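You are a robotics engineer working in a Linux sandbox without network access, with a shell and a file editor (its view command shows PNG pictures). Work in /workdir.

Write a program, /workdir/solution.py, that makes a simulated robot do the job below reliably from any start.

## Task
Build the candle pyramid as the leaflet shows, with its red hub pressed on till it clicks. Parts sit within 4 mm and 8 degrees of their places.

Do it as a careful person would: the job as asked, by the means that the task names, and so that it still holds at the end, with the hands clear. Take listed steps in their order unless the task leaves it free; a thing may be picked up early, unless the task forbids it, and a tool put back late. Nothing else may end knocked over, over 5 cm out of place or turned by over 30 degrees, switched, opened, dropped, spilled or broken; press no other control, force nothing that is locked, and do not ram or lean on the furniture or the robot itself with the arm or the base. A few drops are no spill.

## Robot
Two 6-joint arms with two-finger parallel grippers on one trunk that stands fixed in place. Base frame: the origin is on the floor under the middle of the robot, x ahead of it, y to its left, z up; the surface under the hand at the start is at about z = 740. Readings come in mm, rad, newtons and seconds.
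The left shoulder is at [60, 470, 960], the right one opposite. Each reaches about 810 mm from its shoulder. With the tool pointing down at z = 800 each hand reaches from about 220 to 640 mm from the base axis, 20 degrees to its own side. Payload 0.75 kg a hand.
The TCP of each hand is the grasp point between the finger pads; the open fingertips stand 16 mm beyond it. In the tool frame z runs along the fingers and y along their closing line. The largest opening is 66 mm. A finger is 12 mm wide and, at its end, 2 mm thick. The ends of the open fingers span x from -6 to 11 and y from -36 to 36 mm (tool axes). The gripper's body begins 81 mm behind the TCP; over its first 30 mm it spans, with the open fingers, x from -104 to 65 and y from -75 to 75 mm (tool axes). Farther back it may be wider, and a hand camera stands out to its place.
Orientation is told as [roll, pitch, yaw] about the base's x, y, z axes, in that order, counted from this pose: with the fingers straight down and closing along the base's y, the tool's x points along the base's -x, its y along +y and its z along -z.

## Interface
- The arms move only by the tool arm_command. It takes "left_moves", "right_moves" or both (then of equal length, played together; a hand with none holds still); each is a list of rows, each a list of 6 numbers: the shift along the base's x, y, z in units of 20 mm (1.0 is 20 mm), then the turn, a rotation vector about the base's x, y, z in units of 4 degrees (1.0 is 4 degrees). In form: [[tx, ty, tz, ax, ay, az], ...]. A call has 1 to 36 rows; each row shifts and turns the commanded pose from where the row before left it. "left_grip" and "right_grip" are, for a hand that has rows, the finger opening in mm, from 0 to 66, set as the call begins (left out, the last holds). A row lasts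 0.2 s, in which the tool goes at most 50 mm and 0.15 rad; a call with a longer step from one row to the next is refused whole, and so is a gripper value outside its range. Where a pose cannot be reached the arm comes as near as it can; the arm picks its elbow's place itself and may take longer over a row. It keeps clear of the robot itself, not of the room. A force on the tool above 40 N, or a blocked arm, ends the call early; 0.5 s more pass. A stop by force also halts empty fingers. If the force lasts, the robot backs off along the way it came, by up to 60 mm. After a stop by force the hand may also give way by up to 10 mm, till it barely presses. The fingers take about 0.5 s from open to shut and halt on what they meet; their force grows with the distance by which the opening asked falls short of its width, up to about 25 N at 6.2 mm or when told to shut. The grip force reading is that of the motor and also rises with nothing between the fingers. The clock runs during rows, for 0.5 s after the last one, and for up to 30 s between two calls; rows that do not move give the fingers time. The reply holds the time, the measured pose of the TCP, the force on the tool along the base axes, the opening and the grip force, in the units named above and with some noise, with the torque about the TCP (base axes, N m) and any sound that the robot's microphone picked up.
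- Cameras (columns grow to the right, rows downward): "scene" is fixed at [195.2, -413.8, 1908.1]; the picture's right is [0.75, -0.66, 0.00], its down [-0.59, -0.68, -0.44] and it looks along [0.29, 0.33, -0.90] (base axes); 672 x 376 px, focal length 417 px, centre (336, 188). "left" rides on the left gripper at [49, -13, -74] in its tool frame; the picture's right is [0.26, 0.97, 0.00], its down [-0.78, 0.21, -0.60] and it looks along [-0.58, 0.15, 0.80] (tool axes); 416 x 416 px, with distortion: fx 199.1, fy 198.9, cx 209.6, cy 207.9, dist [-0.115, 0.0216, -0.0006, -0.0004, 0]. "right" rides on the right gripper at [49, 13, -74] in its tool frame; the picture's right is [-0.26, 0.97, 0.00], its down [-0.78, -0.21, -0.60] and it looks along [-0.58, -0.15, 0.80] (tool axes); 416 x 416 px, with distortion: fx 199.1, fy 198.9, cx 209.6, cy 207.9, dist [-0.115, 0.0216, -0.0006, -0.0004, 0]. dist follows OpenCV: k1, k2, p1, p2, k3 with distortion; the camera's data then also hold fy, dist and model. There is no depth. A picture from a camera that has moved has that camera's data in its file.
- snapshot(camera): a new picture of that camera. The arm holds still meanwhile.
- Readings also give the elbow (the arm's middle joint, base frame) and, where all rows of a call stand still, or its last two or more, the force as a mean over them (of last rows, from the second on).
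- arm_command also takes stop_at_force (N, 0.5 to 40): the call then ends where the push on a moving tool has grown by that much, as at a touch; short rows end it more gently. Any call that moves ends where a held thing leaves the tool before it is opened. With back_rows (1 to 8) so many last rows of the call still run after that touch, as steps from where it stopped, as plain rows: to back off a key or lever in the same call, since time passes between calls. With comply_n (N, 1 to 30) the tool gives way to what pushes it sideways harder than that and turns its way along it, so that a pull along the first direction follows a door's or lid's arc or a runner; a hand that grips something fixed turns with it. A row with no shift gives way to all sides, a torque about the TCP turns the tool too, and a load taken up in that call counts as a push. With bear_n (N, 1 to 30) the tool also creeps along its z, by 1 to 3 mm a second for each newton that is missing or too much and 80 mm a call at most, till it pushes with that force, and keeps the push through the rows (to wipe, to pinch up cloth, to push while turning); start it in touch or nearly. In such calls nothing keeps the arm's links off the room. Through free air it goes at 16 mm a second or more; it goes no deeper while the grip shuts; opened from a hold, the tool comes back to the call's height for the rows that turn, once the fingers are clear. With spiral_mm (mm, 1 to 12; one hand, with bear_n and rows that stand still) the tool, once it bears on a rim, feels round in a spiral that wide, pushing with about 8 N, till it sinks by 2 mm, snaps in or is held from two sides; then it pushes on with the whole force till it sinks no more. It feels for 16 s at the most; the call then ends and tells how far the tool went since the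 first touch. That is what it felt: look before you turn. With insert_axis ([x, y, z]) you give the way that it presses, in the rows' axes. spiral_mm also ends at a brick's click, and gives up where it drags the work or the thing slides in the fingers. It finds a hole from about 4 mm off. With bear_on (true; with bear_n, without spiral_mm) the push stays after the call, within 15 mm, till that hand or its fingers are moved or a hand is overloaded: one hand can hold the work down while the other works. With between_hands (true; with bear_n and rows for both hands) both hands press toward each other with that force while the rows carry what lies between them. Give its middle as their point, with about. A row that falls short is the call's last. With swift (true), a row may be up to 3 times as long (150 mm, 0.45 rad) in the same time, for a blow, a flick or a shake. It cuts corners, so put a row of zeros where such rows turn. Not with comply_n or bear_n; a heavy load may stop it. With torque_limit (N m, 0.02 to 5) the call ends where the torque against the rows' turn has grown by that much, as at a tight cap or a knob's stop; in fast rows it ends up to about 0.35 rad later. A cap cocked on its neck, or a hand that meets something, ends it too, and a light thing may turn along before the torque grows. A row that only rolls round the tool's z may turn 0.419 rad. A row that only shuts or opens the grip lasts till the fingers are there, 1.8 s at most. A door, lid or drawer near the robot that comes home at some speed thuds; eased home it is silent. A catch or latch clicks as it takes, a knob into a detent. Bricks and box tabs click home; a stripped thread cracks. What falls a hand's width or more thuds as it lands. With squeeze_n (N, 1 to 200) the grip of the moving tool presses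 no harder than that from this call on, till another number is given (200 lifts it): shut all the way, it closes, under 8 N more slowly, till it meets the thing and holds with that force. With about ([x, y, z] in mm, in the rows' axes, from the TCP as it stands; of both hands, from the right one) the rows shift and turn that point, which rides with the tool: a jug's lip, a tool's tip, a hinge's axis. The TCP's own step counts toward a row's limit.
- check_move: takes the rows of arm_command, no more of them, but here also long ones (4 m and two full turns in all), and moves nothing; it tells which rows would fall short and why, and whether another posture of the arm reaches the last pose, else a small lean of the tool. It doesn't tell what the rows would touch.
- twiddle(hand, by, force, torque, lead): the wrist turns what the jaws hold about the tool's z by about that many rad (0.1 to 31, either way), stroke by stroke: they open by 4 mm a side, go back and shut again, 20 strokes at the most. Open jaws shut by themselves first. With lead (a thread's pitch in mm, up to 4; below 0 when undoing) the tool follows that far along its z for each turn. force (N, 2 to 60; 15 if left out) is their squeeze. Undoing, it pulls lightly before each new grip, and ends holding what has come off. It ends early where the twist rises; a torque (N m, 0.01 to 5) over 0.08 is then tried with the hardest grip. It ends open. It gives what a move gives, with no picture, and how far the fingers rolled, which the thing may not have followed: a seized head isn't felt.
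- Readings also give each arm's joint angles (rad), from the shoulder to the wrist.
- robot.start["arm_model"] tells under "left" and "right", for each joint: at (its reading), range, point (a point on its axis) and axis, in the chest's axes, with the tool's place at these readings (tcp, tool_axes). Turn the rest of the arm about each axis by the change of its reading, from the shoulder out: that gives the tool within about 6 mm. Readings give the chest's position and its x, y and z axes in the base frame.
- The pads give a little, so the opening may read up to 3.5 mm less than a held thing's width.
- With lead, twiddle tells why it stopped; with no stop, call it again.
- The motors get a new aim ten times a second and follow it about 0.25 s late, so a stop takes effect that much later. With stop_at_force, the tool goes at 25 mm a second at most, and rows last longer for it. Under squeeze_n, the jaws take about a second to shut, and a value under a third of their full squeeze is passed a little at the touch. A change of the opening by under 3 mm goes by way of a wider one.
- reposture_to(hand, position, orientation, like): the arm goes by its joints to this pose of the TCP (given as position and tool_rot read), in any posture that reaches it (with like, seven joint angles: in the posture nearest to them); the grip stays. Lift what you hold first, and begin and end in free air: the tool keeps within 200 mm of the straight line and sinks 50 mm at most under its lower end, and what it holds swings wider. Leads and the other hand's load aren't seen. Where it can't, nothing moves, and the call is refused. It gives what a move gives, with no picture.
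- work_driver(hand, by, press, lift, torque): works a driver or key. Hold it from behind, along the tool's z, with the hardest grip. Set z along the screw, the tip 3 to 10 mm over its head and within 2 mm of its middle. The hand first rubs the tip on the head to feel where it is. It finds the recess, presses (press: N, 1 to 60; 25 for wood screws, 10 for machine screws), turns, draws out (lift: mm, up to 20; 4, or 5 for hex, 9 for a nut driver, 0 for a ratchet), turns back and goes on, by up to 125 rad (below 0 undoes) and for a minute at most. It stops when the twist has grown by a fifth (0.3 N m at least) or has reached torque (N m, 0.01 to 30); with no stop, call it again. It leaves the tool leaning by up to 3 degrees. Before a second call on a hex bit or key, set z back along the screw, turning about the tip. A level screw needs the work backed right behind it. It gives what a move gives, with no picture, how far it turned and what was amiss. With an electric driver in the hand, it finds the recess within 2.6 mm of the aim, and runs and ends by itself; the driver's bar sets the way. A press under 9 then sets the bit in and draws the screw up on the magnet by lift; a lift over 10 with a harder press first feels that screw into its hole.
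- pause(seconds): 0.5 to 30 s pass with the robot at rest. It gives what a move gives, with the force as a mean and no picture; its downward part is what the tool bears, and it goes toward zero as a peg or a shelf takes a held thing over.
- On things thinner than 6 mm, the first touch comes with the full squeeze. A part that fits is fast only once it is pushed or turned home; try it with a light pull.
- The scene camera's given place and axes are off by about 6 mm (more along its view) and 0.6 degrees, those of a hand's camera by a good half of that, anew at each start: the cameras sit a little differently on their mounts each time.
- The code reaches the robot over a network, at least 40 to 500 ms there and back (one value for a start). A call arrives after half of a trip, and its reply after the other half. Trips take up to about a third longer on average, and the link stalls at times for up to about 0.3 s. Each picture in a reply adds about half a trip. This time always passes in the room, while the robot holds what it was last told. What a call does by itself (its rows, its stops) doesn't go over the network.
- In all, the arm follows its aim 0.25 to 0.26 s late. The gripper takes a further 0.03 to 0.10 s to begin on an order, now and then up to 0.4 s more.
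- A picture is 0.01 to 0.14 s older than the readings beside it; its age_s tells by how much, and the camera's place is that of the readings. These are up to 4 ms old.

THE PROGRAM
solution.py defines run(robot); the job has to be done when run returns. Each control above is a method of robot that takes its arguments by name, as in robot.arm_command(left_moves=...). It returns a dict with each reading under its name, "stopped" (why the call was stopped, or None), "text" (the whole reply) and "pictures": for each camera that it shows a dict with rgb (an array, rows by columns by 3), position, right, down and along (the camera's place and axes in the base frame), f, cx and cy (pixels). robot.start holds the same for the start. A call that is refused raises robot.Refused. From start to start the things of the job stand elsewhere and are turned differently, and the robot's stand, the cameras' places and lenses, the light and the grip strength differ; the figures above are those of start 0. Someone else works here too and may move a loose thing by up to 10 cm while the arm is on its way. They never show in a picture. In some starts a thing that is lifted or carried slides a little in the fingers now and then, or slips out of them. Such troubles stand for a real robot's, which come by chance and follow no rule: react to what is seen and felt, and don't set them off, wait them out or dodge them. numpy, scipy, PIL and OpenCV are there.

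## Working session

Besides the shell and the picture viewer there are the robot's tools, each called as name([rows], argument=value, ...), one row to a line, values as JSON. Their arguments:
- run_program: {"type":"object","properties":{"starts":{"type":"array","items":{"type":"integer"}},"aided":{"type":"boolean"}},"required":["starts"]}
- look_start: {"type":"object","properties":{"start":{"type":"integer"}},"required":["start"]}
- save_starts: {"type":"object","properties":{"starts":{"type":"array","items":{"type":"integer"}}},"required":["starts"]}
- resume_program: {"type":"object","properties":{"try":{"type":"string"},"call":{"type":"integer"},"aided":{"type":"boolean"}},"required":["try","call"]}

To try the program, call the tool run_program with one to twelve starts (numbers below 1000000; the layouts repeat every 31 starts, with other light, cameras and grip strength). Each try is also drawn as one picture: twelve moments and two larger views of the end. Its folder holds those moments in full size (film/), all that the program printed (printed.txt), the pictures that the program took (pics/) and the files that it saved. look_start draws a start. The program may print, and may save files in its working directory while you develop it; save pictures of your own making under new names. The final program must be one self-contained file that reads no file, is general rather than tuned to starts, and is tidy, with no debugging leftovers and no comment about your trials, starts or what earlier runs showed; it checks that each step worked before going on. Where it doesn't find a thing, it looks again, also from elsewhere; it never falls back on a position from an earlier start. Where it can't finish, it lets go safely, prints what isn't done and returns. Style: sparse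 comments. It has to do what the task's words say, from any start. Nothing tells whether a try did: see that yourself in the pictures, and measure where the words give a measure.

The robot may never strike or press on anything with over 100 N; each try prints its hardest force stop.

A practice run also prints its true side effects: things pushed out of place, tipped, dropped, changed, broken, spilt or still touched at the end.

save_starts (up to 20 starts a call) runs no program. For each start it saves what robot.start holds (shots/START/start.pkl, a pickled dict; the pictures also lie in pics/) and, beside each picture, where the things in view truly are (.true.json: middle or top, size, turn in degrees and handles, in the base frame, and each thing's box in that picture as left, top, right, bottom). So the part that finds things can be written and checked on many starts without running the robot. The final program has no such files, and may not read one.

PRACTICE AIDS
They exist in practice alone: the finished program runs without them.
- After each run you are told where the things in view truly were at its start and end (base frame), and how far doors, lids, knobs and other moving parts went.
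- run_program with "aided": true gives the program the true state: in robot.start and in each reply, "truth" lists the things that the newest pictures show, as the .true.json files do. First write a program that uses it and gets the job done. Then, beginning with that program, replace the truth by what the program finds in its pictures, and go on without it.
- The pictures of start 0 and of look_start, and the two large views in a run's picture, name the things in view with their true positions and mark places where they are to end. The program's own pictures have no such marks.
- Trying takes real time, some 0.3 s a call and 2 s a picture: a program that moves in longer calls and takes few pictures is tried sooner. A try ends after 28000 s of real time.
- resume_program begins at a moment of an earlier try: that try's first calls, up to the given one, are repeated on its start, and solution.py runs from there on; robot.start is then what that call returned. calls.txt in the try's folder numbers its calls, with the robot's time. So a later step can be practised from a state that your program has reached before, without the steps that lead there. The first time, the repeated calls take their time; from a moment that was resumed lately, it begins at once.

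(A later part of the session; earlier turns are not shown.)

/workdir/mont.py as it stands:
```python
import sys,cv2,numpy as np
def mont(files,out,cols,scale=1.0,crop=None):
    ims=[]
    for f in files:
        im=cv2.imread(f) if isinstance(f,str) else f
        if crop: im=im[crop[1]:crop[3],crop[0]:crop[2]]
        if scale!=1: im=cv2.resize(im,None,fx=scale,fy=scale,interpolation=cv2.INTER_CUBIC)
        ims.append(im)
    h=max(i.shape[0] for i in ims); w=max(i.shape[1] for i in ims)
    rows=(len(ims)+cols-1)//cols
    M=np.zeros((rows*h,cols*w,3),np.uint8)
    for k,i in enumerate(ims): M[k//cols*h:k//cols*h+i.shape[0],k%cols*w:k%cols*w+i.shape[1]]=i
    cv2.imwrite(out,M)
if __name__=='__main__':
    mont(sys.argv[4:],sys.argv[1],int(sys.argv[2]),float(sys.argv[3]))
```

```bash
cd /workdir && ls && wc -l src/* && cat fa.sh && cat full.py && cat dev.py devrun.py
```

```text
__pycache__
an1.py
an2.py
an3.py
an4.py
an5.py
ba.py
basepos.py
cal_005_start0.pkl
cal_007_start3.pkl
cal_007_start40.pkl
cal_007_start52.pkl
cal_011_start5.pkl
cal_011_start7.pkl
col.py
col_012_start62.npz
col_012_start81.npz
col_013_start109.npz
col_013_start110.npz
col_013_start113.npz
col_013_start116.npz
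col_013_start97.npz
colours.txt
cstat.py
dev.py
devrun.py
e1.py
e2.py
e3.py
e4.py
e5.py
e6.py
ed.py
ev1.py
ev2.py
ev3.py
f.sh
fa.sh
fake.py
fill.py
full.py
g2.pkl
jl.py
jl2.py
kin.py
lay.py
lay.txt
lay2.py
lean.py
mkcal.py
mkworld.py
mont.py
near_014_start0.npz
near_014_start2.npz
near_015_start2.npz
near_016_start0.npz
near_016_start2.npz
near_017_start0.npz
near_017_start2.npz
near_021_start0.npz
near_022_start0.npz
o.sh
p1.py
p2.py
p3.py
pf.py
pics
rep.py
runs
sh.py
shots
sim0.py
solution.py
src
src_024
src_bak1
src_bak2
stab.py
start0
t1.py
t10.py
t11.py
t12.py
t13.py
t14.py
t15.py
t16.py
t17.py
t18.py
t19.py
t2.py
t20.py
t21.py
t22.py
t23.py
t24.py
t25.py
t26.py
t27.py
t28.py
t29.py
t3.py
t30.py
t31.py
t32.py
t33.py
t34.py
t35.py
t36.py
t37.py
t38.py
t39.py
t4.py
t40.py
t41.py
t42.py
t43.py
t44.py
t45.py
t46.py
t47.py
t48.py
t49.py
t5.py
t6.py
t7.py
t8.py
t9.py
tr.py
train.py
turns.py
v
xlib.py
zo.py
zz.py
   146 src/a_math.py
   173 src/b_shape.py
    84 src/c_parts.py
   286 src/d_vision.py
   241 src/e_filter.py
   148 src/f_detect.py
   210 src/g_world.py
   321 src/h_motion.py
   319 src/i_plan.py
   271 src/j_handle.py
   212 src/k_build.py
  2411 total
#!/bin/bash
# fa.sh layouts... -> /tmp/fa_N.txt
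printf '%s\n' "$@" | xargs -P2 -I{} sh -c 'V=1 timeout 400 python -u fake.py {} > /tmp/fa_{}.txt 2>&1'
for n in "$@"; do grep 'trying\|Not in\|Error' /tmp/fa_$n.txt | sort | uniq -c; tail -1 /tmp/fa_$n.txt | sed 's/Rpi Rpi Rpi Ryo/P/;s/ | base moved/ b/;s/calls.*pics/p/'; done
import sys; sys.path.insert(0,'/workdir')
from devrun import *
def job(M): M.build(); M.finish()
run=main(job,Builder)
import os,pickle,glob,json,sys,time
os.environ['OMP_NUM_THREADS']=os.environ['OPENBLAS_NUM_THREADS']='1'
for _f in sorted(glob.glob('/workdir/src/*.py')): exec(compile(open(_f).read(),_f,'exec'))
from mont import mont
np.set_printoptions(precision=2,suppress=True,linewidth=200)
NAMES='TABLE WOOD DARK BRASS CREAM RED GREEN RACK BLACK PALE ANY'.split()
PAL=np.array([(128,128,128),(40,100,220),(255,0,255),(0,200,255),(170,255,255),(0,0,255),(0,200,0),(30,40,100),(0,0,0),(255,255,255),(255,128,0)],np.uint8)
def rough_table():
    axis=((np.arange(LEVELS)+0.5)/LEVELS)**2*2.8
    x=colour_features(np.stack(np.meshgrid(axis,axis,axis,indexing='ij'),-1).reshape(-1,3))
    G=[(TABLE,(0,0,-.1),(.13,.13,.4)),(WOOD,(1.15,-.8,-.45),(.25,.35,.3)),(DARK,(.5,-.3,-1.9),(.6,.5,.5)),(BRASS,(.6,-2.2,-.5),(.4,.8,.7)),(CREAM,(.15,-.55,.3),(.15,.25,.25)),
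       (RED,(3,-.2,-.8),(.8,.5,.5)),(GREEN,(-1.1,-1,-.8),(.5,.5,.5)),(RACK,(1,-.6,-1.2),(.3,.35,.35)),(BLACK,(0,0,-2),(.25,.25,.7)),(PALE,(0,0,.55),(.15,.15,.15))]
    P=np.zeros((len(x),10))
    for m,mu,s in G: P[:,m]=(1+(((x-mu)/s)**2).sum(1)/6)**-4.5/np.prod(s)**.5
    P/=P.sum(1,keepdims=True)
    P[:,DARK]=P[:,BLACK]=P[:,DARK]+P[:,BLACK]
    return P.astype(np.float32)
def snaps(f):
    "list of (picture, last reading) from an exploration log"
    L=pickle.load(open(f,'rb')); out=[]; r=L[0][2]
    for e in L:
        if 'left_position' in e[2]: r=e[2]
        if e[0] in('snapshot','start'):
            for n,d in e[2]['pictures'].items():
                p=Picture(n,d); p.reading=r; p.truth=e[2].get('truth'); out.append(p)
    for n in ('left','right','scene'):
        W=[w for w in (p.table_colour() for p in out if p.name==n) if w is not None]
        for p in out:
            if p.name==n and W: p.white=np.median(W,0)
    return out
def bgr(p): return np.ascontiguousarray(p.rgb[...,::-1].astype(np.uint8))
def seg(p): return PAL[Picture.materials.argmax(1)[p.classify(p.rgb)]]
def draw(p,outs=(),s=2,crop=None,pts=None,found=True,flip=True):
    im=cv2.resize(bgr(p),None,fx=s,fy=s,interpolation=cv2.INTER_CUBIC)
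    def dot(uv,c,r=1):
        for u,v in uv: cv2.circle(im,(int(((u+.5)*s-.5)*16),int(((v+.5)*s-.5)*16)),int(r*16),c,-1,cv2.LINE_AA,4)
    for o in outs:
        dot(p.pixels(o.flat),(255,255,0),0.9)
        if found and hasattr(o,'offsets'): dot(p.pixels(o.flat+o.normals*o.offsets[0][:,None]/p.f[0])[o.strength[0]>0],(255,0,255),0.6)
    if pts is not None: dot(p.project(pts),(0,255,0),1.5)
    if crop is not None:
        u,v,r=crop; im=cv2.getRectSubPix(im,(int(2*r*s),int(2*r*s)),(float(u*s),float(v*s)))
    return cv2.rotate(im,cv2.ROTATE_180) if p.name!='scene' and flip else im
def shift_search(p,scene,idx,rng=30):
    "coarse: turn the camera so that the solids' outlines meet their colours"
    sc=np.zeros((2*rng+1,2*rng+1)); pad=rng+4
    for k in idx:
        o=Outline(p,scene,k,5)
        for m in set(o.inner):
            if m==DARK: continue
            c=np.pad(cv2.GaussianBlur(p.chance(*((WOOD,RACK) if m in(WOOD,RACK) else (m,))),(0,0),1),pad,mode='edge'); s=o.inner==m
            for sg in (-1,1):
                for u,v in p.pixels(o.flat[s]+sg*3*o.normals[s]/p.f[0]).round().astype(int):
                    sc-=sg*c[v+pad-rng:v+pad+rng+1,u+pad-rng:u+pad+rng+1]
    v,u=np.unravel_index(sc.argmax(),sc.shape)
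    c=scene[idx[0]][1].p; uv=p.project(c); a,b=p.rays([uv,uv+(u-rng,v-rng)])
    p.pose=Pose(p.pose.p,turn_onto(b,a)@p.pose.R)
def fit_cam(p,scene,idx,sched=(8,5,3,2),sig=(15,15,15,.08,.08,.08)):
    for reach in sched:
        O=[Outline(p,scene,k) for k in idx]
        for o in O: o.search(p,reach)
        for it in range(4):
            H=np.diag(1/np.array(sig)**2); g=H@p.told.twist_to(p.pose); rs=[]
            for o,k in zip(O,idx):
                r,w,J=o.misfit(p.pose,scene[k][1],p.f[0],max(0.8,reach/(1.2+it)))
                J=-J@lever(scene[k][1].p-p.pose.p); w=w*2; H+=J.T*w@J; g+=J.T@(w*r); rs+=list(r[w>0])
            p.pose=p.pose.moved(-np.linalg.solve(H,g))
    p.cov=np.linalg.inv(H); p.outs=O; rs=np.abs(rs)
    return (rs<1).sum(),sum(len(o.points) for o in O),np.median(rs) if len(rs) else 9
def rectify(p,pose,half,px=4,centre=(0,0)):
    a=(np.arange(int(2*half*px))+.5)/px-half
    X,Y=np.meshgrid(a+centre[0],-a+centre[1])
    return np.ascontiguousarray(np.clip(p.sample(p.project(pose(np.stack([X,Y,0*X],-1)))),0,255).astype(np.uint8)[...,::-1])
def grid(im,half,px,centre=(0,0),step=10):
    im=im.copy(); n=im.shape[0]
    for a in np.arange(-400,400,step):
        u=int(round((a-centre[0]+half)*px)); v=int(round((half-(a-centre[1]))*px))
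        if 0<=u<n: im[::3,u]=(255,255,0); cv2.putText(im,str(a),(u+1,12),0,.35,(255,255,0))
        if 0<=v<n: im[v,::3]=(255,255,0); cv2.putText(im,str(a),(1,v-2),0,.35,(255,255,0))
    return im
def truth_pose(t):
    return Pose([*t['centre'][:2],t['foot_top_z'][0]],rot_z(t['yaw']*DEG))
class FakeRobot:
    def __init__(s,start): s.start=start
def from_truth(E,truth,kinds=None,sig=.4):
    SH=dict(base=BASE,pillar=PILLAR,yoke=YOKE)
    for t in truth:
        k=t['name'].split()[-1].rstrip('0123456789')
        if k in SH and t['tilt']<1:
            E.bodies.append(Body(E.known,k,SH[k],truth_pose(t)*Pose([0,-18*(k=='yoke'),0]),variances((sig,sig,.2),(.05,.05,sig)if k!='pillar' else .5)))
def replay(run,setup=from_truth,verbose=False):
    L=pickle.load(open(f'/workdir/runs/{run}/log.pkl','rb')); E=Eyes(FakeRobot(L[0][2])); E.truth=L[0][2].get('truth'); setup(E,E.truth); P=[]
    for e in L:
        if 'left_position' in e[2]:
            for a in E.arms.values(): a.read(e[2])
        if e[0] in('snapshot','start'):
            for n,d in e[2]['pictures'].items():
                t=time.time(); p=E.develop(n,d); before=p.pose; E.study(p); p.scene=E.scene(); P.append(p); p.arms={k:(a.pose,a.width,a.q) for k,a in E.arms.items()}
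                p.sig=np.sqrt(np.diag(E.cameras[n].slopes()@E.known.cov@E.cameras[n].slopes().T))
                if verbose: print(len(P)-1,n,'%.2fs'%(time.time()-t),before.twist_to(p.pose)/U6,' '.join('%s:%d/%.2f/%.0f'%(getattr(b,'kind','fing')[:4],f.count,f.support,getattr(f,'surprise',-1)) for b,f in p.fits.items() if f.count))
    return E,P
U6=np.array([1,1,1,DEG,DEG,DEG])
def show(p,s=2,**k): return draw(p,[f.outline for f in p.fits.values() if f.count],s,**k)
def sheet(ims,name='a',cols=4):
    h=max(i.shape[0] for i in ims); w=max(i.shape[1] for i in ims)
    ims=[np.pad(i,((0,h-i.shape[0]),(0,w-i.shape[1]),(0,0))) for i in ims]; ims+=[0*ims[0]]*(-len(ims)%cols)
    cv2.imwrite(f'/workdir/v/{name}.png',np.vstack([np.hstack(ims[i:i+cols]) for i in range(0,len(ims),cols)]))
def cal(run):
    T,D=pickle.load(open(f'/workdir/cal_{run}.pkl','rb')); P=[]
    for d in D:
        p=Picture.__new__(Picture); p.__dict__.update(d); p.pose=p.told=Pose(*d['pose']); p.rgb=p.rgb.astype(np.float32); P.append(p)
    return {t['name'].split()[-1]:t for t in T},P
def gam(im,g=.6): return (255*(im/255.)**g).astype(np.uint8)
def tool_of(p,h): a=p.arms[h]; return Pose(a[0],a[1])
def side(p,pose,half,px,c,step=10):
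    d=p.pose.p-pose.p; z=pose.R[:,2]; n=unit(d-z*(d@z)); pl=Pose(pose.p,np.array([cross(z,n),z,n]).T)
    return grid(gam(rectify(p,pl,half,px,c),.8),half,px,c,step)
def top(p,pose,half,px,c=(0,0),step=10): return grid(gam(rectify(p,pose,half,px,c),.7),half,px,c,step)
SHAPES=[BASE,LEAFLET,YOKE,HUB,TURNTABLE,PILLAR,TREE,CANDLE,VANE,*RACKS.values()]
def rundir(run): return glob.glob(f'/workdir/runs/{run}')[0]
def stream(run):
    f=open(rundir(run)+'/log.pks','rb'); L=[]
    while True:
        try: L.append(pickle.load(f))
        except Exception: return L
def files(run,L):
    F=sorted(glob.glob(rundir(run)+'/pics/*.png'),key=lambda f:int(os.path.basename(f).split('_')[0])); out={}
    for n in ('left','right','scene'):
        I=[i for i,e in enumerate(L) if n in (e[2].get('pictures') or {})]; G=[f for f in F if f.endswith(n+'.png')]
        for i,f in zip(I[::-1],G[::-1]) if len(G)>=len(I) else zip(I,G): out[i,n]=f
    return out
def calls(run):
    "the calls of a run, with their pictures"
    L=[e for e in stream(run) if e[0]!='pic']; F=files(run,L)
    for i,e in enumerate(L):
        for n,d in (e[2].get('pictures') or {}).items():
            im=cv2.imread(F[i,n])
            if im is not None: d['rgb']=im[...,::-1]
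    return L
def pics(run,want=None):
    "pictures of a run with the estimate of their time"
    S=stream(run); L=[e for e in S if e[0]!='pic']; out={}; F=files(run,L)
    for _,i,r in (e for e in S if e[0]=='pic'):
        if (i,r['name']) not in F or want is not None and not want(i,r): continue
        out[i,r['name']]=r
    P=[]
    for (i,n),r in out.items():
        p=Picture(n,dict(L[i][2]['pictures'][n],rgb=cv2.imread(F[i,n])[...,::-1]))
        p.i=i; p.pose=Pose(*r['pose']); p.white=r['white']; p.r=r; p.tag=r['tag']; p.truth=L[i][2].get('truth')
        p.bodies=[(k,None if s is None else SHAPES[s],Pose(*x),lost,par) for k,s,x,lost,par in r['bodies']]
        p.solids=[(s,x) for k,s,x,lost,par in p.bodies if s and not lost]
        for a,w,q in r['arms'].values(): p.solids+=[(fingers(w),Pose(*a)),(hand_body(w),Pose(*a))]
        P.append(p)
    return P
def overlay(p,s=1,crop=None,dots=True,flip=True):
    im=cv2.resize(gam(bgr(p),.8),None,fx=s,fy=s,interpolation=cv2.INTER_CUBIC)
    for k,(n,sup,sur,x,flat) in p.r['fits'].items():
        if n and dots:
            for u,v in p.pixels(flat): cv2.circle(im,(int(((u+.5)*s-.5)*16),int(((v+.5)*s-.5)*16)),12,(255,255,0) if sup>.55 else (255,0,255),-1,cv2.LINE_AA,4)
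    if crop is not None: u,v,r=crop; im=cv2.getRectSubPix(im,(int(2*r*s),int(2*r*s)),(float(u*s),float(v*s)))
    if p.name!='scene' and flip: im=cv2.rotate(im,cv2.ROTATE_180)
    cv2.putText(im,f'{p.i}{p.name[0]} {p.tag}',(2,14),0,.5,(0,255,255),1); return im
def plan(solids,name=''):
    im=np.full((330,700,3),90,np.uint8)
    for s,x in solids:
        for pc in s.pieces:
            c=x(pc.corners()); uv=np.stack([(650-c[:,1])/2,(800-c[:,0])/2],1).round().astype(np.int32); col=PAL[int(np.ravel(pc.material)[0])].tolist()
            cv2.fillConvexPoly(im,cv2.convexHull(uv),col)
    cv2.putText(im,name,(2,14),0,.5,(0,255,255),1); return im
from dev import *
import traceback,contextlib,re
def slim(r):
    r=dict(r)
    if r.get('pictures'): r['pictures']={n:{k:v for k,v in d.items() if k!='rgb'} for n,d in r['pictures'].items()}
    return r
class Logged:
    def __init__(s,rb):
        s.rb=rb; s.truth=None; s.start=rb.start; s.Refused=rb.Refused; s.n=0; s.f=open('log.pks','wb'); s.put(('start',None,slim(rb.start)))
    def put(s,x): pickle.dump(x,s.f); s.f.flush()
    def __getattr__(s,n):
        def f(**k):
            r=getattr(s.rb,n)(**k); s.n+=1; s.truth=r.get('truth') or s.truth; s.put((n,k,slim(r))); return r
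        return f
def pr(P): return (np.array(P.p),np.array(P.R))
class Dev:
    "mixin: records the estimate after each picture"
    def record(s,pic):
        s.robot.put(('pic',s.robot.n,dict(name=pic.name,pose=pr(pic.pose),white=pic.white,tag=getattr(s,'tag',''),
            bodies=[(b.kind,SHAPES.index(b.shape) if b.shape in SHAPES else None,pr(b.pose),b.lost,getattr(b.parent,'name',getattr(b.parent,'kind',None))) for b in s.bodies],
            arms={k:(pr(a.pose),a.width,a.q) for k,a in s.arms.items()},
            fits={(s.bodies.index(b) if b in s.bodies else b.name):(f.count,f.support,getattr(f,'surprise',-1),pr(f.pose),f.outline.flat.astype('f4') if f.count else None) for b,f in pic.fits.items()})))
    def study(s,pic,*a,**k):
        super().study(pic,*a,**k); s.record(pic)
    def discover(s,pic,*a,**k):
        was=[pic.fits.get(b) for b in s.bodies]; t=time.process_time(); super().discover(pic,*a,**k); s.record(pic)
        print(s.robot.n,pic.name,'discover %.1fs'%(time.process_time()-t),[(b.kind,RESTS.index(pic.fits[b].rest),*b.pose.p[:2].round().astype(int).tolist(),round(float(pic.fits[b].support),2)) for b,w in zip(s.bodies,was) if pic.fits.get(b) is not w and hasattr(pic.fits[b],'rest')],'unsure',' '.join(b.kind[:2]+'%.1f'%b.trust*bool(b.shape) for b in s.bodies if not b.sure))
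    def save(s,name):
        d=dict(s.__dict__,n=s.robot.n+s.__dict__.get('n0',0)); d.pop('robot'); Pk(open(name,'wb')).dump(d)
    def checkpoint(s):
        n=s.robot.n+s.__dict__.get('n0',0); s.save(f'ck_{n}.pkl'); print('== checkpoint',n,'t=%.0f'%s.last['time'],'cpu %.0f'%time.process_time())
    def log(s,*a):
        print(s.robot.n,*[x/U6 if getattr(x,'shape',0)==(6,) else round(float(x),2) if isinstance(x,float) else x for x in a])
    def report(s,arm,host,seat,what):
        b=arm.held; X=(host.pose*seat).inv()*b.pose; J=s.known.relative(host,b); sg=np.sqrt(np.diag(J@s.known.cov@J.T))[:3]
        T=getattr(s.robot,'truth',None) or []; T=T.get('things',[]) if isinstance(T,dict) else T
        def off(b):
            c=b.pose(b.shape.centre); d=[np.array(t['centre'])-c for t in T if b.kind in t['name'].split()[-1]]
            return min(d,key=norm) if d else None
        g,g0=off(b),off(s.base)
        if g is not None and g0 is not None and 2.2<norm(g-g0)<40: what+=' OFF%s'%(g-g0).round(0)
        s.log(what,X.p.round(1),'tilt',(X.R[:2,2]/DEG).round(1),*['yaw %.1f'%(heading(X.R[:,0])/DEG)]*(b.kind in('yoke','vane')),'sig %.1f'%sg.max(),'Fz',arm.force[2],s.fitnote,s.hear())
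        s.fitnote=''
    fitnote=''
    def reach(s,arm,goal,tolerance=0.8,point=(0,0,0),*a,**k):
        s.errs=[]; s.want=goal(point),point; super().reach(arm,goal,tolerance,point,*a,**k); s.fitnote+=' e'+'>'.join('%.1f'%e for e in s.errs); s.want=None
    want=None
    def slide(s,arm,*a,**k):
        r=super().slide(arm,*a,**k)
        if s.want: s.errs.append(norm(arm.pose(s.want[1])-s.want[0]))
        return r
    def hear(s):
        r=s.last; ks=[k for k in r if not k.startswith(('left','right','chest')) and k not in ('stopped','text','truth','pictures','time','taken','arm_model','stops so far')]
        return ' '.join('%s=%r'%(k,r[k]) for k in ks)+' '.join(l for l in r['text'].split('\n') if re.search('click|thud|sound|heard|crack',l))+(str(r['stopped']) if r['stopped'] else '')
    def look(s,name,*a,**k):
        p=super().look(name,*a,**k); s.fitnote=s.fitnote[-45:]+' %s:'%name[0].upper()+','.join('%s%d/%d'%(getattr(b,'kind','f')[:2],f.count,f.support*100) for b,f in p.fits.items() if f.count)[:60]; return p
    def call(s,c,**k):
        r=super().call(c,**k); h=s.hear()
        if h or 'out of reach' in r['text']: s.log('!!',h,'OUT OF REACH'*('out of reach' in r['text']))
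        return r
def shared():
    return SHAPES+[x for p in PARTS.values() for x in p.seats]
class Pk(pickle.Pickler):
    def persistent_id(s,o):
        if isinstance(o,(Shape,Pose)):
            for i,x in enumerate(shared()):
                if x is o: return i
class Un(pickle.Unpickler):
    def persistent_load(s,i): return shared()[i]
def load(name,cls,robot=None):
    M=object.__new__(type('D',(Dev,cls),{})); M.__dict__.update(Un(open(name,'rb')).load()); M.robot=robot or type('R',(),dict(n=0,put=lambda *a:0))(); M.n0=M.n; return M
def main(f,cls,resume=None):
    def run(robot):
        rb=Logged(robot); out=sys.stdout; t=time.process_time()
        with contextlib.redirect_stdout(open('out.txt','w',buffering=1)):
            try:
                if resume:
                    M=load(glob.glob('/workdir/runs/'+resume)[0],cls,rb); print('resume gap',[norm(np.array(robot.start[h+'_position'])-M.last[h+'_position']) for h in HANDS])
                else: M=type('D',(Dev,cls),{})(rb)
                f(M)
            except Exception: traceback.print_exc(file=sys.stdout); print(traceback.format_exc()[-100:],file=out)
            print('cpu',time.process_time()-t,'calls',rb.n)
    return run
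```

```bash
cd /workdir && cat src/a_math.py src/b_shape.py src/c_parts.py
```

```text
"""Builds the candle pyramid with two soft arms.

Every part has a 3D model whose outline is fitted to the pictures.  One Kalman filter holds the poses of all parts
and the errors of both arms, so each picture also calibrates the robot.  While one hand sets a part, the other
watches from the side.
"""
import contextlib
import functools
import itertools

import cv2
import numpy as np
from scipy.spatial import ConvexHull

DEG = np.pi / 180
EX, EY, EZ = np.eye(3)
TABLE_Z = 740.0
HANDS = ("left", "right")
OTHER = {"left": "right", "right": "left"}
norm = np.linalg.norm
cv2.setNumThreads(1)


# ---------------------------------------------------------------- poses

def vec(*values):
    return np.array(values, float)


def unit(v):
    return v / max(norm(v), 1e-12)


def cross(a, b):
    return vec(a[1] * b[2] - a[2] * b[1], a[2] * b[0] - a[0] * b[2], a[0] * b[1] - a[1] * b[0])


def skew(v):
    return np.array([[0, -v[2], v[1]], [v[2], 0, -v[0]], [-v[1], v[0], 0]], float)


def rot(w):
    return cv2.Rodrigues(np.asarray(w, float))[0]


def rotvec(R):
    w = vec(R[2, 1] - R[1, 2], R[0, 2] - R[2, 0], R[1, 0] - R[0, 1]) / 2
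    s, c = norm(w), (np.trace(R) - 1) / 2
    if s < 1e-4 and c < 0:
        return cv2.Rodrigues(np.ascontiguousarray(R))[0].ravel()
    return w * (np.arctan2(s, c) / s if s > 1e-12 else 1.0)


def spin(axis, a):
    """Rotation matrices about a coordinate axis, for one angle or many."""
    j, k = (axis + 1) % 3, (axis + 2) % 3
    R = np.zeros(np.shape(a) + (3, 3))
    R[..., axis, axis] = 1
    R[..., j, j] = R[..., k, k] = np.cos(a)
    R[..., k, j] = np.sin(a)
    R[..., j, k] = -R[..., k, j]
    return R


def rot_x(a):
    return spin(0, a)


def rot_y(a):
    return spin(1, a)


def rot_z(a):
    return spin(2, a)


def wrap(a, period=2 * np.pi):
    return (a + period / 2) % period - period / 2


def heading(v):
    return np.arctan2(v[1], v[0])


def level(a):
    return np.stack([np.cos(a), np.sin(a), 0 * a], -1)


def angle_between(a, b):
    return np.arctan2(norm(cross(a, b)), a @ b)


def turn_onto(a, b):
    return rot(unit(cross(a, b)) * angle_between(a, b))


class Pose:
    """One rigid pose, or an array of them."""
    __slots__ = ("p", "R")

    def __init__(self, p=(0, 0, 0), R=None):
        self.p = np.array(p, float)
        self.R = np.eye(3) if R is None else R
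        if self.p.ndim > 1 or self.R.ndim > 2:
            count = np.broadcast_shapes(self.p.shape[:-1], self.R.shape[:-2])
            self.p, self.R = np.broadcast_to(self.p, count + (3,)), np.broadcast_to(self.R, count + (3, 3))

    def __mul__(self, other):
        return Pose(self.p + (self.R @ other.p[..., None])[..., 0], self.R @ other.R)

    def __getitem__(self, index):
        return Pose(self.p[index], self.R[index])

    def __call__(self, points):
        return np.asarray(points, float) @ self.R.swapaxes(-1, -2) + (self.p[..., None, :] if self.p.ndim > 1 else self.p)

    def inv(self):
        return Pose(-(self.p[..., None, :] @ self.R)[..., 0, :], self.R.swapaxes(-1, -2))

    def local(self, points):
        return (np.asarray(points, float) - self.p) @ self.R

    def shifted(self, d):
        return Pose(self.p + d, self.R)

    def moved(self, twist):
        return Pose(self.p + twist[:3], rot(twist[3:]) @ self.R)

    def twist_to(self, other):
        return np.concatenate([other.p - self.p, rotvec(other.R @ self.R.T)])

    def tilt(self):
        return angle_between(self.R[:, 2], EZ)


def lever(arm):
    """Carries a twist to a point that lies `arm` away."""
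    M = np.eye(6)
    M[:3, 3:] = -skew(arm)
    return M


def in_axes(R):
    M = np.zeros((6, 6))
    M[:3, :3] = M[3:, 3:] = R
    return M


# ---------------------------------------------------------------- solids

TABLE, WOOD, DARK, BRASS, CREAM, RED, GREEN, RACK, BLACK, PALE, ANY = range(11)


class Lathe:
    """A solid of revolution; the profile lists (radius, height, material from here on), anticlockwise."""

    def __init__(self, profile, xy=(0, 0)):
        rows, material = [], None
        for row in profile:
            material = row[2] if len(row) > 2 else material
            rows.append((row[0], row[1], material))
        self.r, self.z, material = np.array(rows, float).T
        self.material = material[:-1].astype(int)
        self.origin = vec(*xy, 0)
        self.dr, self.dz = np.diff(self.r), np.diff(self.z)
        self.flat = np.abs(self.dz) < 1e-6
        self.slope = self.dr / np.where(self.flat, 1, self.dz)
        self.centre = self.origin + EZ * (self.z.min() + self.z.max()) / 2
        self.radius = np.hypot(self.r, self.z - self.centre[2]).max()

    def cast(self, eye, rays):
        o = eye - self.origin
        dx, dy, dz = rays[:, :1], rays[:, 1:2], rays[:, 2:]
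        r_eye = self.r[:-1] + self.slope * (o[2] - self.z[:-1])
        a = dx * dx + dy * dy - (self.slope * dz) ** 2
        b = o[0] * dx + o[1] * dy - r_eye * self.slope * dz
        c = o[0] ** 2 + o[1] ** 2 - r_eye ** 2
        with np.errstate(all="ignore"):
            t = c / (np.sign(self.dz) * np.sqrt(b * b - a * c) - b)
            s = (o[2] + t * dz - self.z[:-1]) / self.dz
            f = self.flat
            if f.any():
                t[:, f] = tf = (self.z[:-1][f] - o[2]) / dz
                s[:, f] = (np.hypot(o[0] + tf * dx, o[1] + tf * dy) - self.r[:-1][f]) / self.dr[f]
            t = np.where((s >= 0) & (s <= 1) & (t > 1), t, np.inf)
        return t.min(1), self.material[t.argmin(1)]

    def edges(self, eye, step):
        o = eye - self.origin
        rho, phi = np.hypot(o[0], o[1]) + 1e-9, heading(o)
        need = self.dz * self.r[:-1] + self.dr * (o[2] - self.z[:-1])
        points, tangents = [], []
        for i in np.flatnonzero(np.abs(need) < np.abs(self.dz) * rho):
            n = max(1, round(np.hypot(self.dr[i], self.dz[i]) / step))
            s = (np.arange(n)[:, None] + 0.5) / n
            half = np.arccos(need[i] / (self.dz[i] * rho))
            for out in (level(phi + half), level(phi - half)):
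                along = out * self.dr[i] + EZ * self.dz[i]
                points.append(out * self.r[i] + EZ * self.z[i] + s * along)
                tangents.append(np.broadcast_to(along, (n, 3)))
        last = len(self.dz) - 1
        for i in np.flatnonzero(self.r > 0.8):
            n = max(12, int(2 * np.pi * self.r[i] / step))
            a = np.arange(n) * 2 * np.pi / n
            below, above = max(i - 1, 0), min(i, last)
            front = [self.dz[k] * rho * np.cos(a) > need[k] for k in (below, above)]
            plain = below != above and self.material[below] == self.material[above]
            a = a[front[0] ^ front[1] if plain else front[0] | front[1]] + phi
            c, s = np.cos(a), np.sin(a)
            points.append(np.stack([self.r[i] * c, self.r[i] * s, 0 * a + self.z[i]], 1))
            tangents.append(np.stack([-s, c, 0 * a], 1))
        return np.concatenate(points) + self.origin, np.concatenate(tangents)

    def distance(self, points):
        d = points - self.origin
        r, z = np.hypot(d[:, :1], d[:, 1:2]) - self.r[:-1], d[:, 2:] - self.z[:-1]
        s = np.clip((r * self.dr + z * self.dz) / (self.dr ** 2 + self.dz ** 2), 0, 1)
        gap = np.hypot(r - s * self.dr, z - s * self.dz).min(1)
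        inside = (((z > 0) != (z > self.dz)) & (r < self.slope * z)).sum(1) % 2 == 1
        return np.where(inside, -gap, gap)

    def corners(self):
        ring = np.array([level(a) for a in np.arange(12) * np.pi / 6])
        return np.concatenate([ring * r + EZ * z for r, z in zip(self.r, self.z)]) + self.origin


class Convex:
    def __init__(self, points, material):
        self.points = np.array(points, float)
        hull = ConvexHull(self.points)
        _, first, face = np.unique(hull.equations.round(3) + 0.0, axis=0, return_index=True, return_inverse=True)
        face = face.ravel()
        self.normals, self.offsets = hull.equations[first, :3], hull.equations[first, 3]
        lines = [(np.delete(tri, k), (face[i], face[j])) for i, tri in enumerate(hull.simplices)
                 for k, j in enumerate(hull.neighbors[i]) if face[i] < face[j]]
        self.ends = self.points[np.array([line[0] for line in lines])]
        self.faces = np.array([line[1] for line in lines])
        self.material = material
        self.centre = (self.points.min(0) + self.points.max(0)) / 2
        self.radius = norm(self.points - self.centre, axis=1).max()

    def cast(self, eye, rays):
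        rate = rays @ self.normals.T
        with np.errstate(all="ignore"):
            t = -(self.normals @ eye + self.offsets) / rate
        enter, leave = np.where(rate < 0, t, -np.inf).max(1), np.where(rate > 0, t, np.inf).min(1)
        return np.where((enter <= leave) & (enter > 0), enter, np.inf), np.full(len(rays), self.material)

    def edges(self, eye, step):
        front = (self.normals @ eye + self.offsets > 0)[self.faces]
        ends = self.ends[front[:, 0] ^ front[:, 1]]
        along = ends[:, 1] - ends[:, 0]
        count = np.round(norm(along, axis=1) / step + 0.2).astype(int)
        line = np.repeat(np.arange(len(ends)), count)
        s = (np.arange(len(line)) - (np.cumsum(count) - count)[line] + 0.5) / count[line]
        return ends[line, 0] + s[:, None] * along[line], along[line]

    def distance(self, points):
        return (points @ self.normals.T + self.offsets).max(1)

    def corners(self):
        return self.points


def box(x, y, z, material, pose=Pose()):
    return Convex(pose(list(itertools.product(x, y, z))), material)


def spot(radius, z, xy=(0, 0), material=DARK):
    return Lathe([(radius, z + 0.05, material), (0, z + 0.05)], xy)


class Shape:
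    def __init__(self, *pieces):
        self.pieces = pieces
        self.materials = {int(m) for piece in pieces for m in np.ravel(piece.material)}
        self.corners = np.concatenate([piece.corners() for piece in pieces])
        self.centre = (self.corners.min(0) + self.corners.max(0)) / 2
        self.radius = norm(self.corners - self.centre, axis=1).max() * 1.02

    def skin(self):
        """Points spread over the surface."""
        eyes = self.centre + 1000 * np.array([*itertools.product((-1, 1), repeat=3), EX, EY, EZ])
        points = np.concatenate([piece.edges(eye, 4)[0] for piece in self.pieces for eye in eyes])
        return points[np.unique((points / 7).round(), axis=0, return_index=True)[1]]

    def distance(self, points, limit):
        """Distance of each point from the solid, exact up to its limit."""
        result = limit.copy()
        for piece in self.pieces:
            near = np.flatnonzero(norm(points - piece.centre, axis=1) - piece.radius < result)
            if len(near):
                result[near] = np.minimum(result[near], piece.distance(points[near]))
        return result


def passes(ball, eye, rays):
    d = ball.centre - eye
    gap = d @ d - ball.radius ** 2
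    return np.flatnonzero(rays @ d > (np.sqrt(gap) if gap > 0 else -np.inf))


def cast(scene, eye, rays):
    """Distance, scene index and material that each unit ray meets first; the scene lists (shape, pose)."""
    depth = np.full(len(rays), np.inf)
    owner, material = np.full(len(rays), -1), np.full(len(rays), ANY)
    for k, (shape, pose) in enumerate(scene):
        o, local = pose.local(eye), rays @ pose.R
        near = passes(shape, o, local)
        local = local[near]
        for piece in shape.pieces if len(near) else ():
            some = passes(piece, o, local)
            if len(some):
                t, m = piece.cast(o, local[some])
                nearer = t < depth[near[some]]
                hit = near[some][nearer]
                depth[hit], owner[hit], material[hit] = t[nearer], k, m[nearer]
    return depth, owner, material


# ---------------------------------------------------------------- the parts (mm, z up as they stand)

PIXEL_ORIGIN = -0.5


def ring(radius, first, count=3):
    return [radius * level(first * DEG + 2 * np.pi * k / count)[:2] for k in range(count)]


PILLAR_HOLES, CUPS = ring(70, 90), ring(79.5, 30)
BASE = Shape(
    Lathe([(0, 0, WOOD), (97, 0), (100, 3), (100, 14.5), (96, 20), (0, 20)]),
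    Lathe([(8.8, 20, BRASS), (8.8, 40), (5.4, 40, DARK), (0, 40)]),
    *[spot(4, 20, xy) for xy in PILLAR_HOLES],
    *[Lathe([(15.3, 20, BRASS), (16, 22), (9.3, 22), (9.3, 36.5), (7.5, 36.5, DARK), (0, 36.5)], xy) for xy in CUPS])
PILLAR = Shape(Lathe([(0, 0, CREAM), (2.4, 0), (3.9, 3), (3.9, 12), (8, 12), (8, 31), (7.1, 35), (7.1, 80), (7.9, 81, RED), (7.9, 93, CREAM),
                      (7.1, 94), (7.1, 139), (8, 143), (8, 162), (3.9, 162), (3.9, 171), (2.4, 174), (0, 174)]))
YOKE = Shape(
    Lathe([(0, 0, GREEN), (15.6, 0), (15.6, 10), (6.8, 10, DARK), (0, 10)]),
    *[Lathe([(0, 0, GREEN), (11.8, 0), (11.8, 10), (5.9, 10, DARK), (0, 10)], xy) for xy in PILLAR_HOLES],
    *[box((12, 62), (-6.8, 6.8), (0.5, 9.4), GREEN, Pose(R=rot_z(heading(xy)))) for xy in PILLAR_HOLES])
TREE_HOLES = ring(34, 0)
TURNTABLE = Shape(
    Lathe([(0, 0, BRASS), (3, 0), (3.8, 1), (3.8, 24), (0, 24)]),
    Lathe([(0, 24, CREAM), (52, 24), (52, 27, RED), (52, 33.7, CREAM), (52, 37), (0, 37)]),
    Lathe([(0, 37, CREAM), (7, 37), (7, 101.5), (6, 104), (7.3, 116), (4.7, 124.4), (0, 124.4)]),
    Lathe([(0, 124.4, BRASS), (3.7, 124.4), (3.7, 196), (2.3, 196), (2.3, 205), (1, 208), (0, 208)]),
    *[spot(7.2, 37, xy) for xy in TREE_HOLES])
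TREE = Shape(Lathe([(0, 0, CREAM), (5.8, 0), (6.8, 1), (6.8, 16, GREEN), (14, 16), (14, 23.6), (6.5, 34), (11, 34), (4, 47.5), (8, 47.5),
                    (0.6, 64), (0, 64)]))
CANDLE = Shape(Lathe([(0, 0, RED), (6.1, 0), (7, 1.3), (7, 68), (2.9, 75), (0, 75)]))
SLOTS = [Pose(R=rot_z(k * np.pi / 3)) * Pose((21.1, 0, 28)) for k in range(6)]
HUB = Shape(Lathe([(0, 0, RED), (29, 0), (32, 2.2), (32, 26.8), (31.3, 28), (0, 28)]),
            *[box((-4.55, 4.55), (-3.05, 3.05), (-0.1, 0.05), DARK, slot) for slot in SLOTS])
VANE = Shape(
    box((-5.7, 38.5), (-4.3, 4.3), (0, 9.2), CREAM), box((-4.4, 4.4), (-2.95, 2.95), (-16.4, 0), CREAM),
    Convex(Pose((0, 0, 4.8), rot_x(35 * DEG))([(x, side * y, z) for x, y in ((33.3, 5.8), (102.6, 21.2), (107.1, 19.6), (110.3, 15.3))
                                               for side in (-1, 1) for z in (-1.25, 1.25)]), CREAM))
RACKS = {kind: Shape(box((-x / 2, x / 2), (-y / 2, y / 2), (0, z), RACK))
         for kind, x, y, z in (("pillar", 252, 64, 26), ("candle", 296, 44, 16), ("vane", 300, 53, 24))}
ROW_MIDDLES = dict(pillar=-55.3, candle=-80.0)
LEAFLET = Shape(box((0, 3), (-210, 210), (0, 297), PALE, Pose(R=rot_y(30 * DEG))))


PAD = vec(3.3, 0, 16)


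@functools.lru_cache(16)
def fingers(width):
    blade = vec((-1.5, 0, 16), (8.05, 0, 16), (-1.5, 2.55, 16), (8.05, 2.55, 16),
                (-21.9, 5.7, -40), (19.5, 5.7, -40), (-21.9, 26.7, -40), (19.5, 26.7, -40))
    return Shape(*[Convex((blade + EY * width / 2) * (1, side, 1), BLACK) for side in (-1, 1)])


@functools.lru_cache(16)
def hand_body(width):
    root = vec((-22.5, 5, -39), (21, 5, -39), (-22.5, 27, -39), (21, 28, -39),
               (-30, 6, -56), (29, 6, -52), (-30, 30, -56), (29, 31, -52),
               (-28, 6, -74), (24, 6, -74), (-28, 29, -74), (24, 29, -74))
    return Shape(*[Convex((root + EY * width / 2) * (1, side, 1), BLACK) for side in (-1, 1)],
                 box((-30, 22), (-77, 77), (-97, -72), BLACK), box((-36, 22), (-30, 30), (-230, -97), BLACK),
                 box((-114, -36), (-25, 25), (-136, -97), BLACK))


@functools.lru_cache(16)
def hand_balls(width):
    """The gripper as balls (x, y, z, radius), with a margin that grows away from the fingertips."""
    balls = [(52, y, -79, 19) for y in (-13, 13)] + [(32, 0, -86, 14), (-52, 0, -124, 18), (-10, 0, -115, 38), (-10, 0, -152, 42)]
    balls += [(x, y, -84, 19) for x in (-17, 8) for y in np.linspace(-64, 64, 7)]
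    balls += [(x, y, -116, 24) for x in (-97, -76) for y in (-11, 11)]
    for back in (1.8, 7, 14, 24, 36, 51, 68):
        r = min(1.4 + 0.18 * back, 14)
        balls += [(x, side * (width / 2 + min(0.1 * back, 6) + r), 16 - back, r) for side in (-1, 1)
                  for x in np.linspace(-1.5 - 0.365 * back + 0.8 * r, 8.05 + 0.25 * back - 0.8 * r, 3)]
    return np.array(balls)


CAMERA_BODY = Shape(box((26, 70), (-34, 34), (-104, -62), BLACK))
UPPER_LINK, LOWER_LINK = Shape(box((-45, 45), (-45, 45), (0, 345), BLACK)), Shape(box((-42, 42), (-42, 42), (-100, 300), BLACK))
STAND_EDGE = 178, 838
STAND = Shape(box((-400, STAND_EDGE[0]), (-640, 640), (TABLE_Z, STAND_EDGE[1]), ANY),
              *[Lathe([(0, 836, ANY), (105, 836), (75, 900), (60, 1010), (0, 1010)], (60, y)) for y in (-470, 470)])
```

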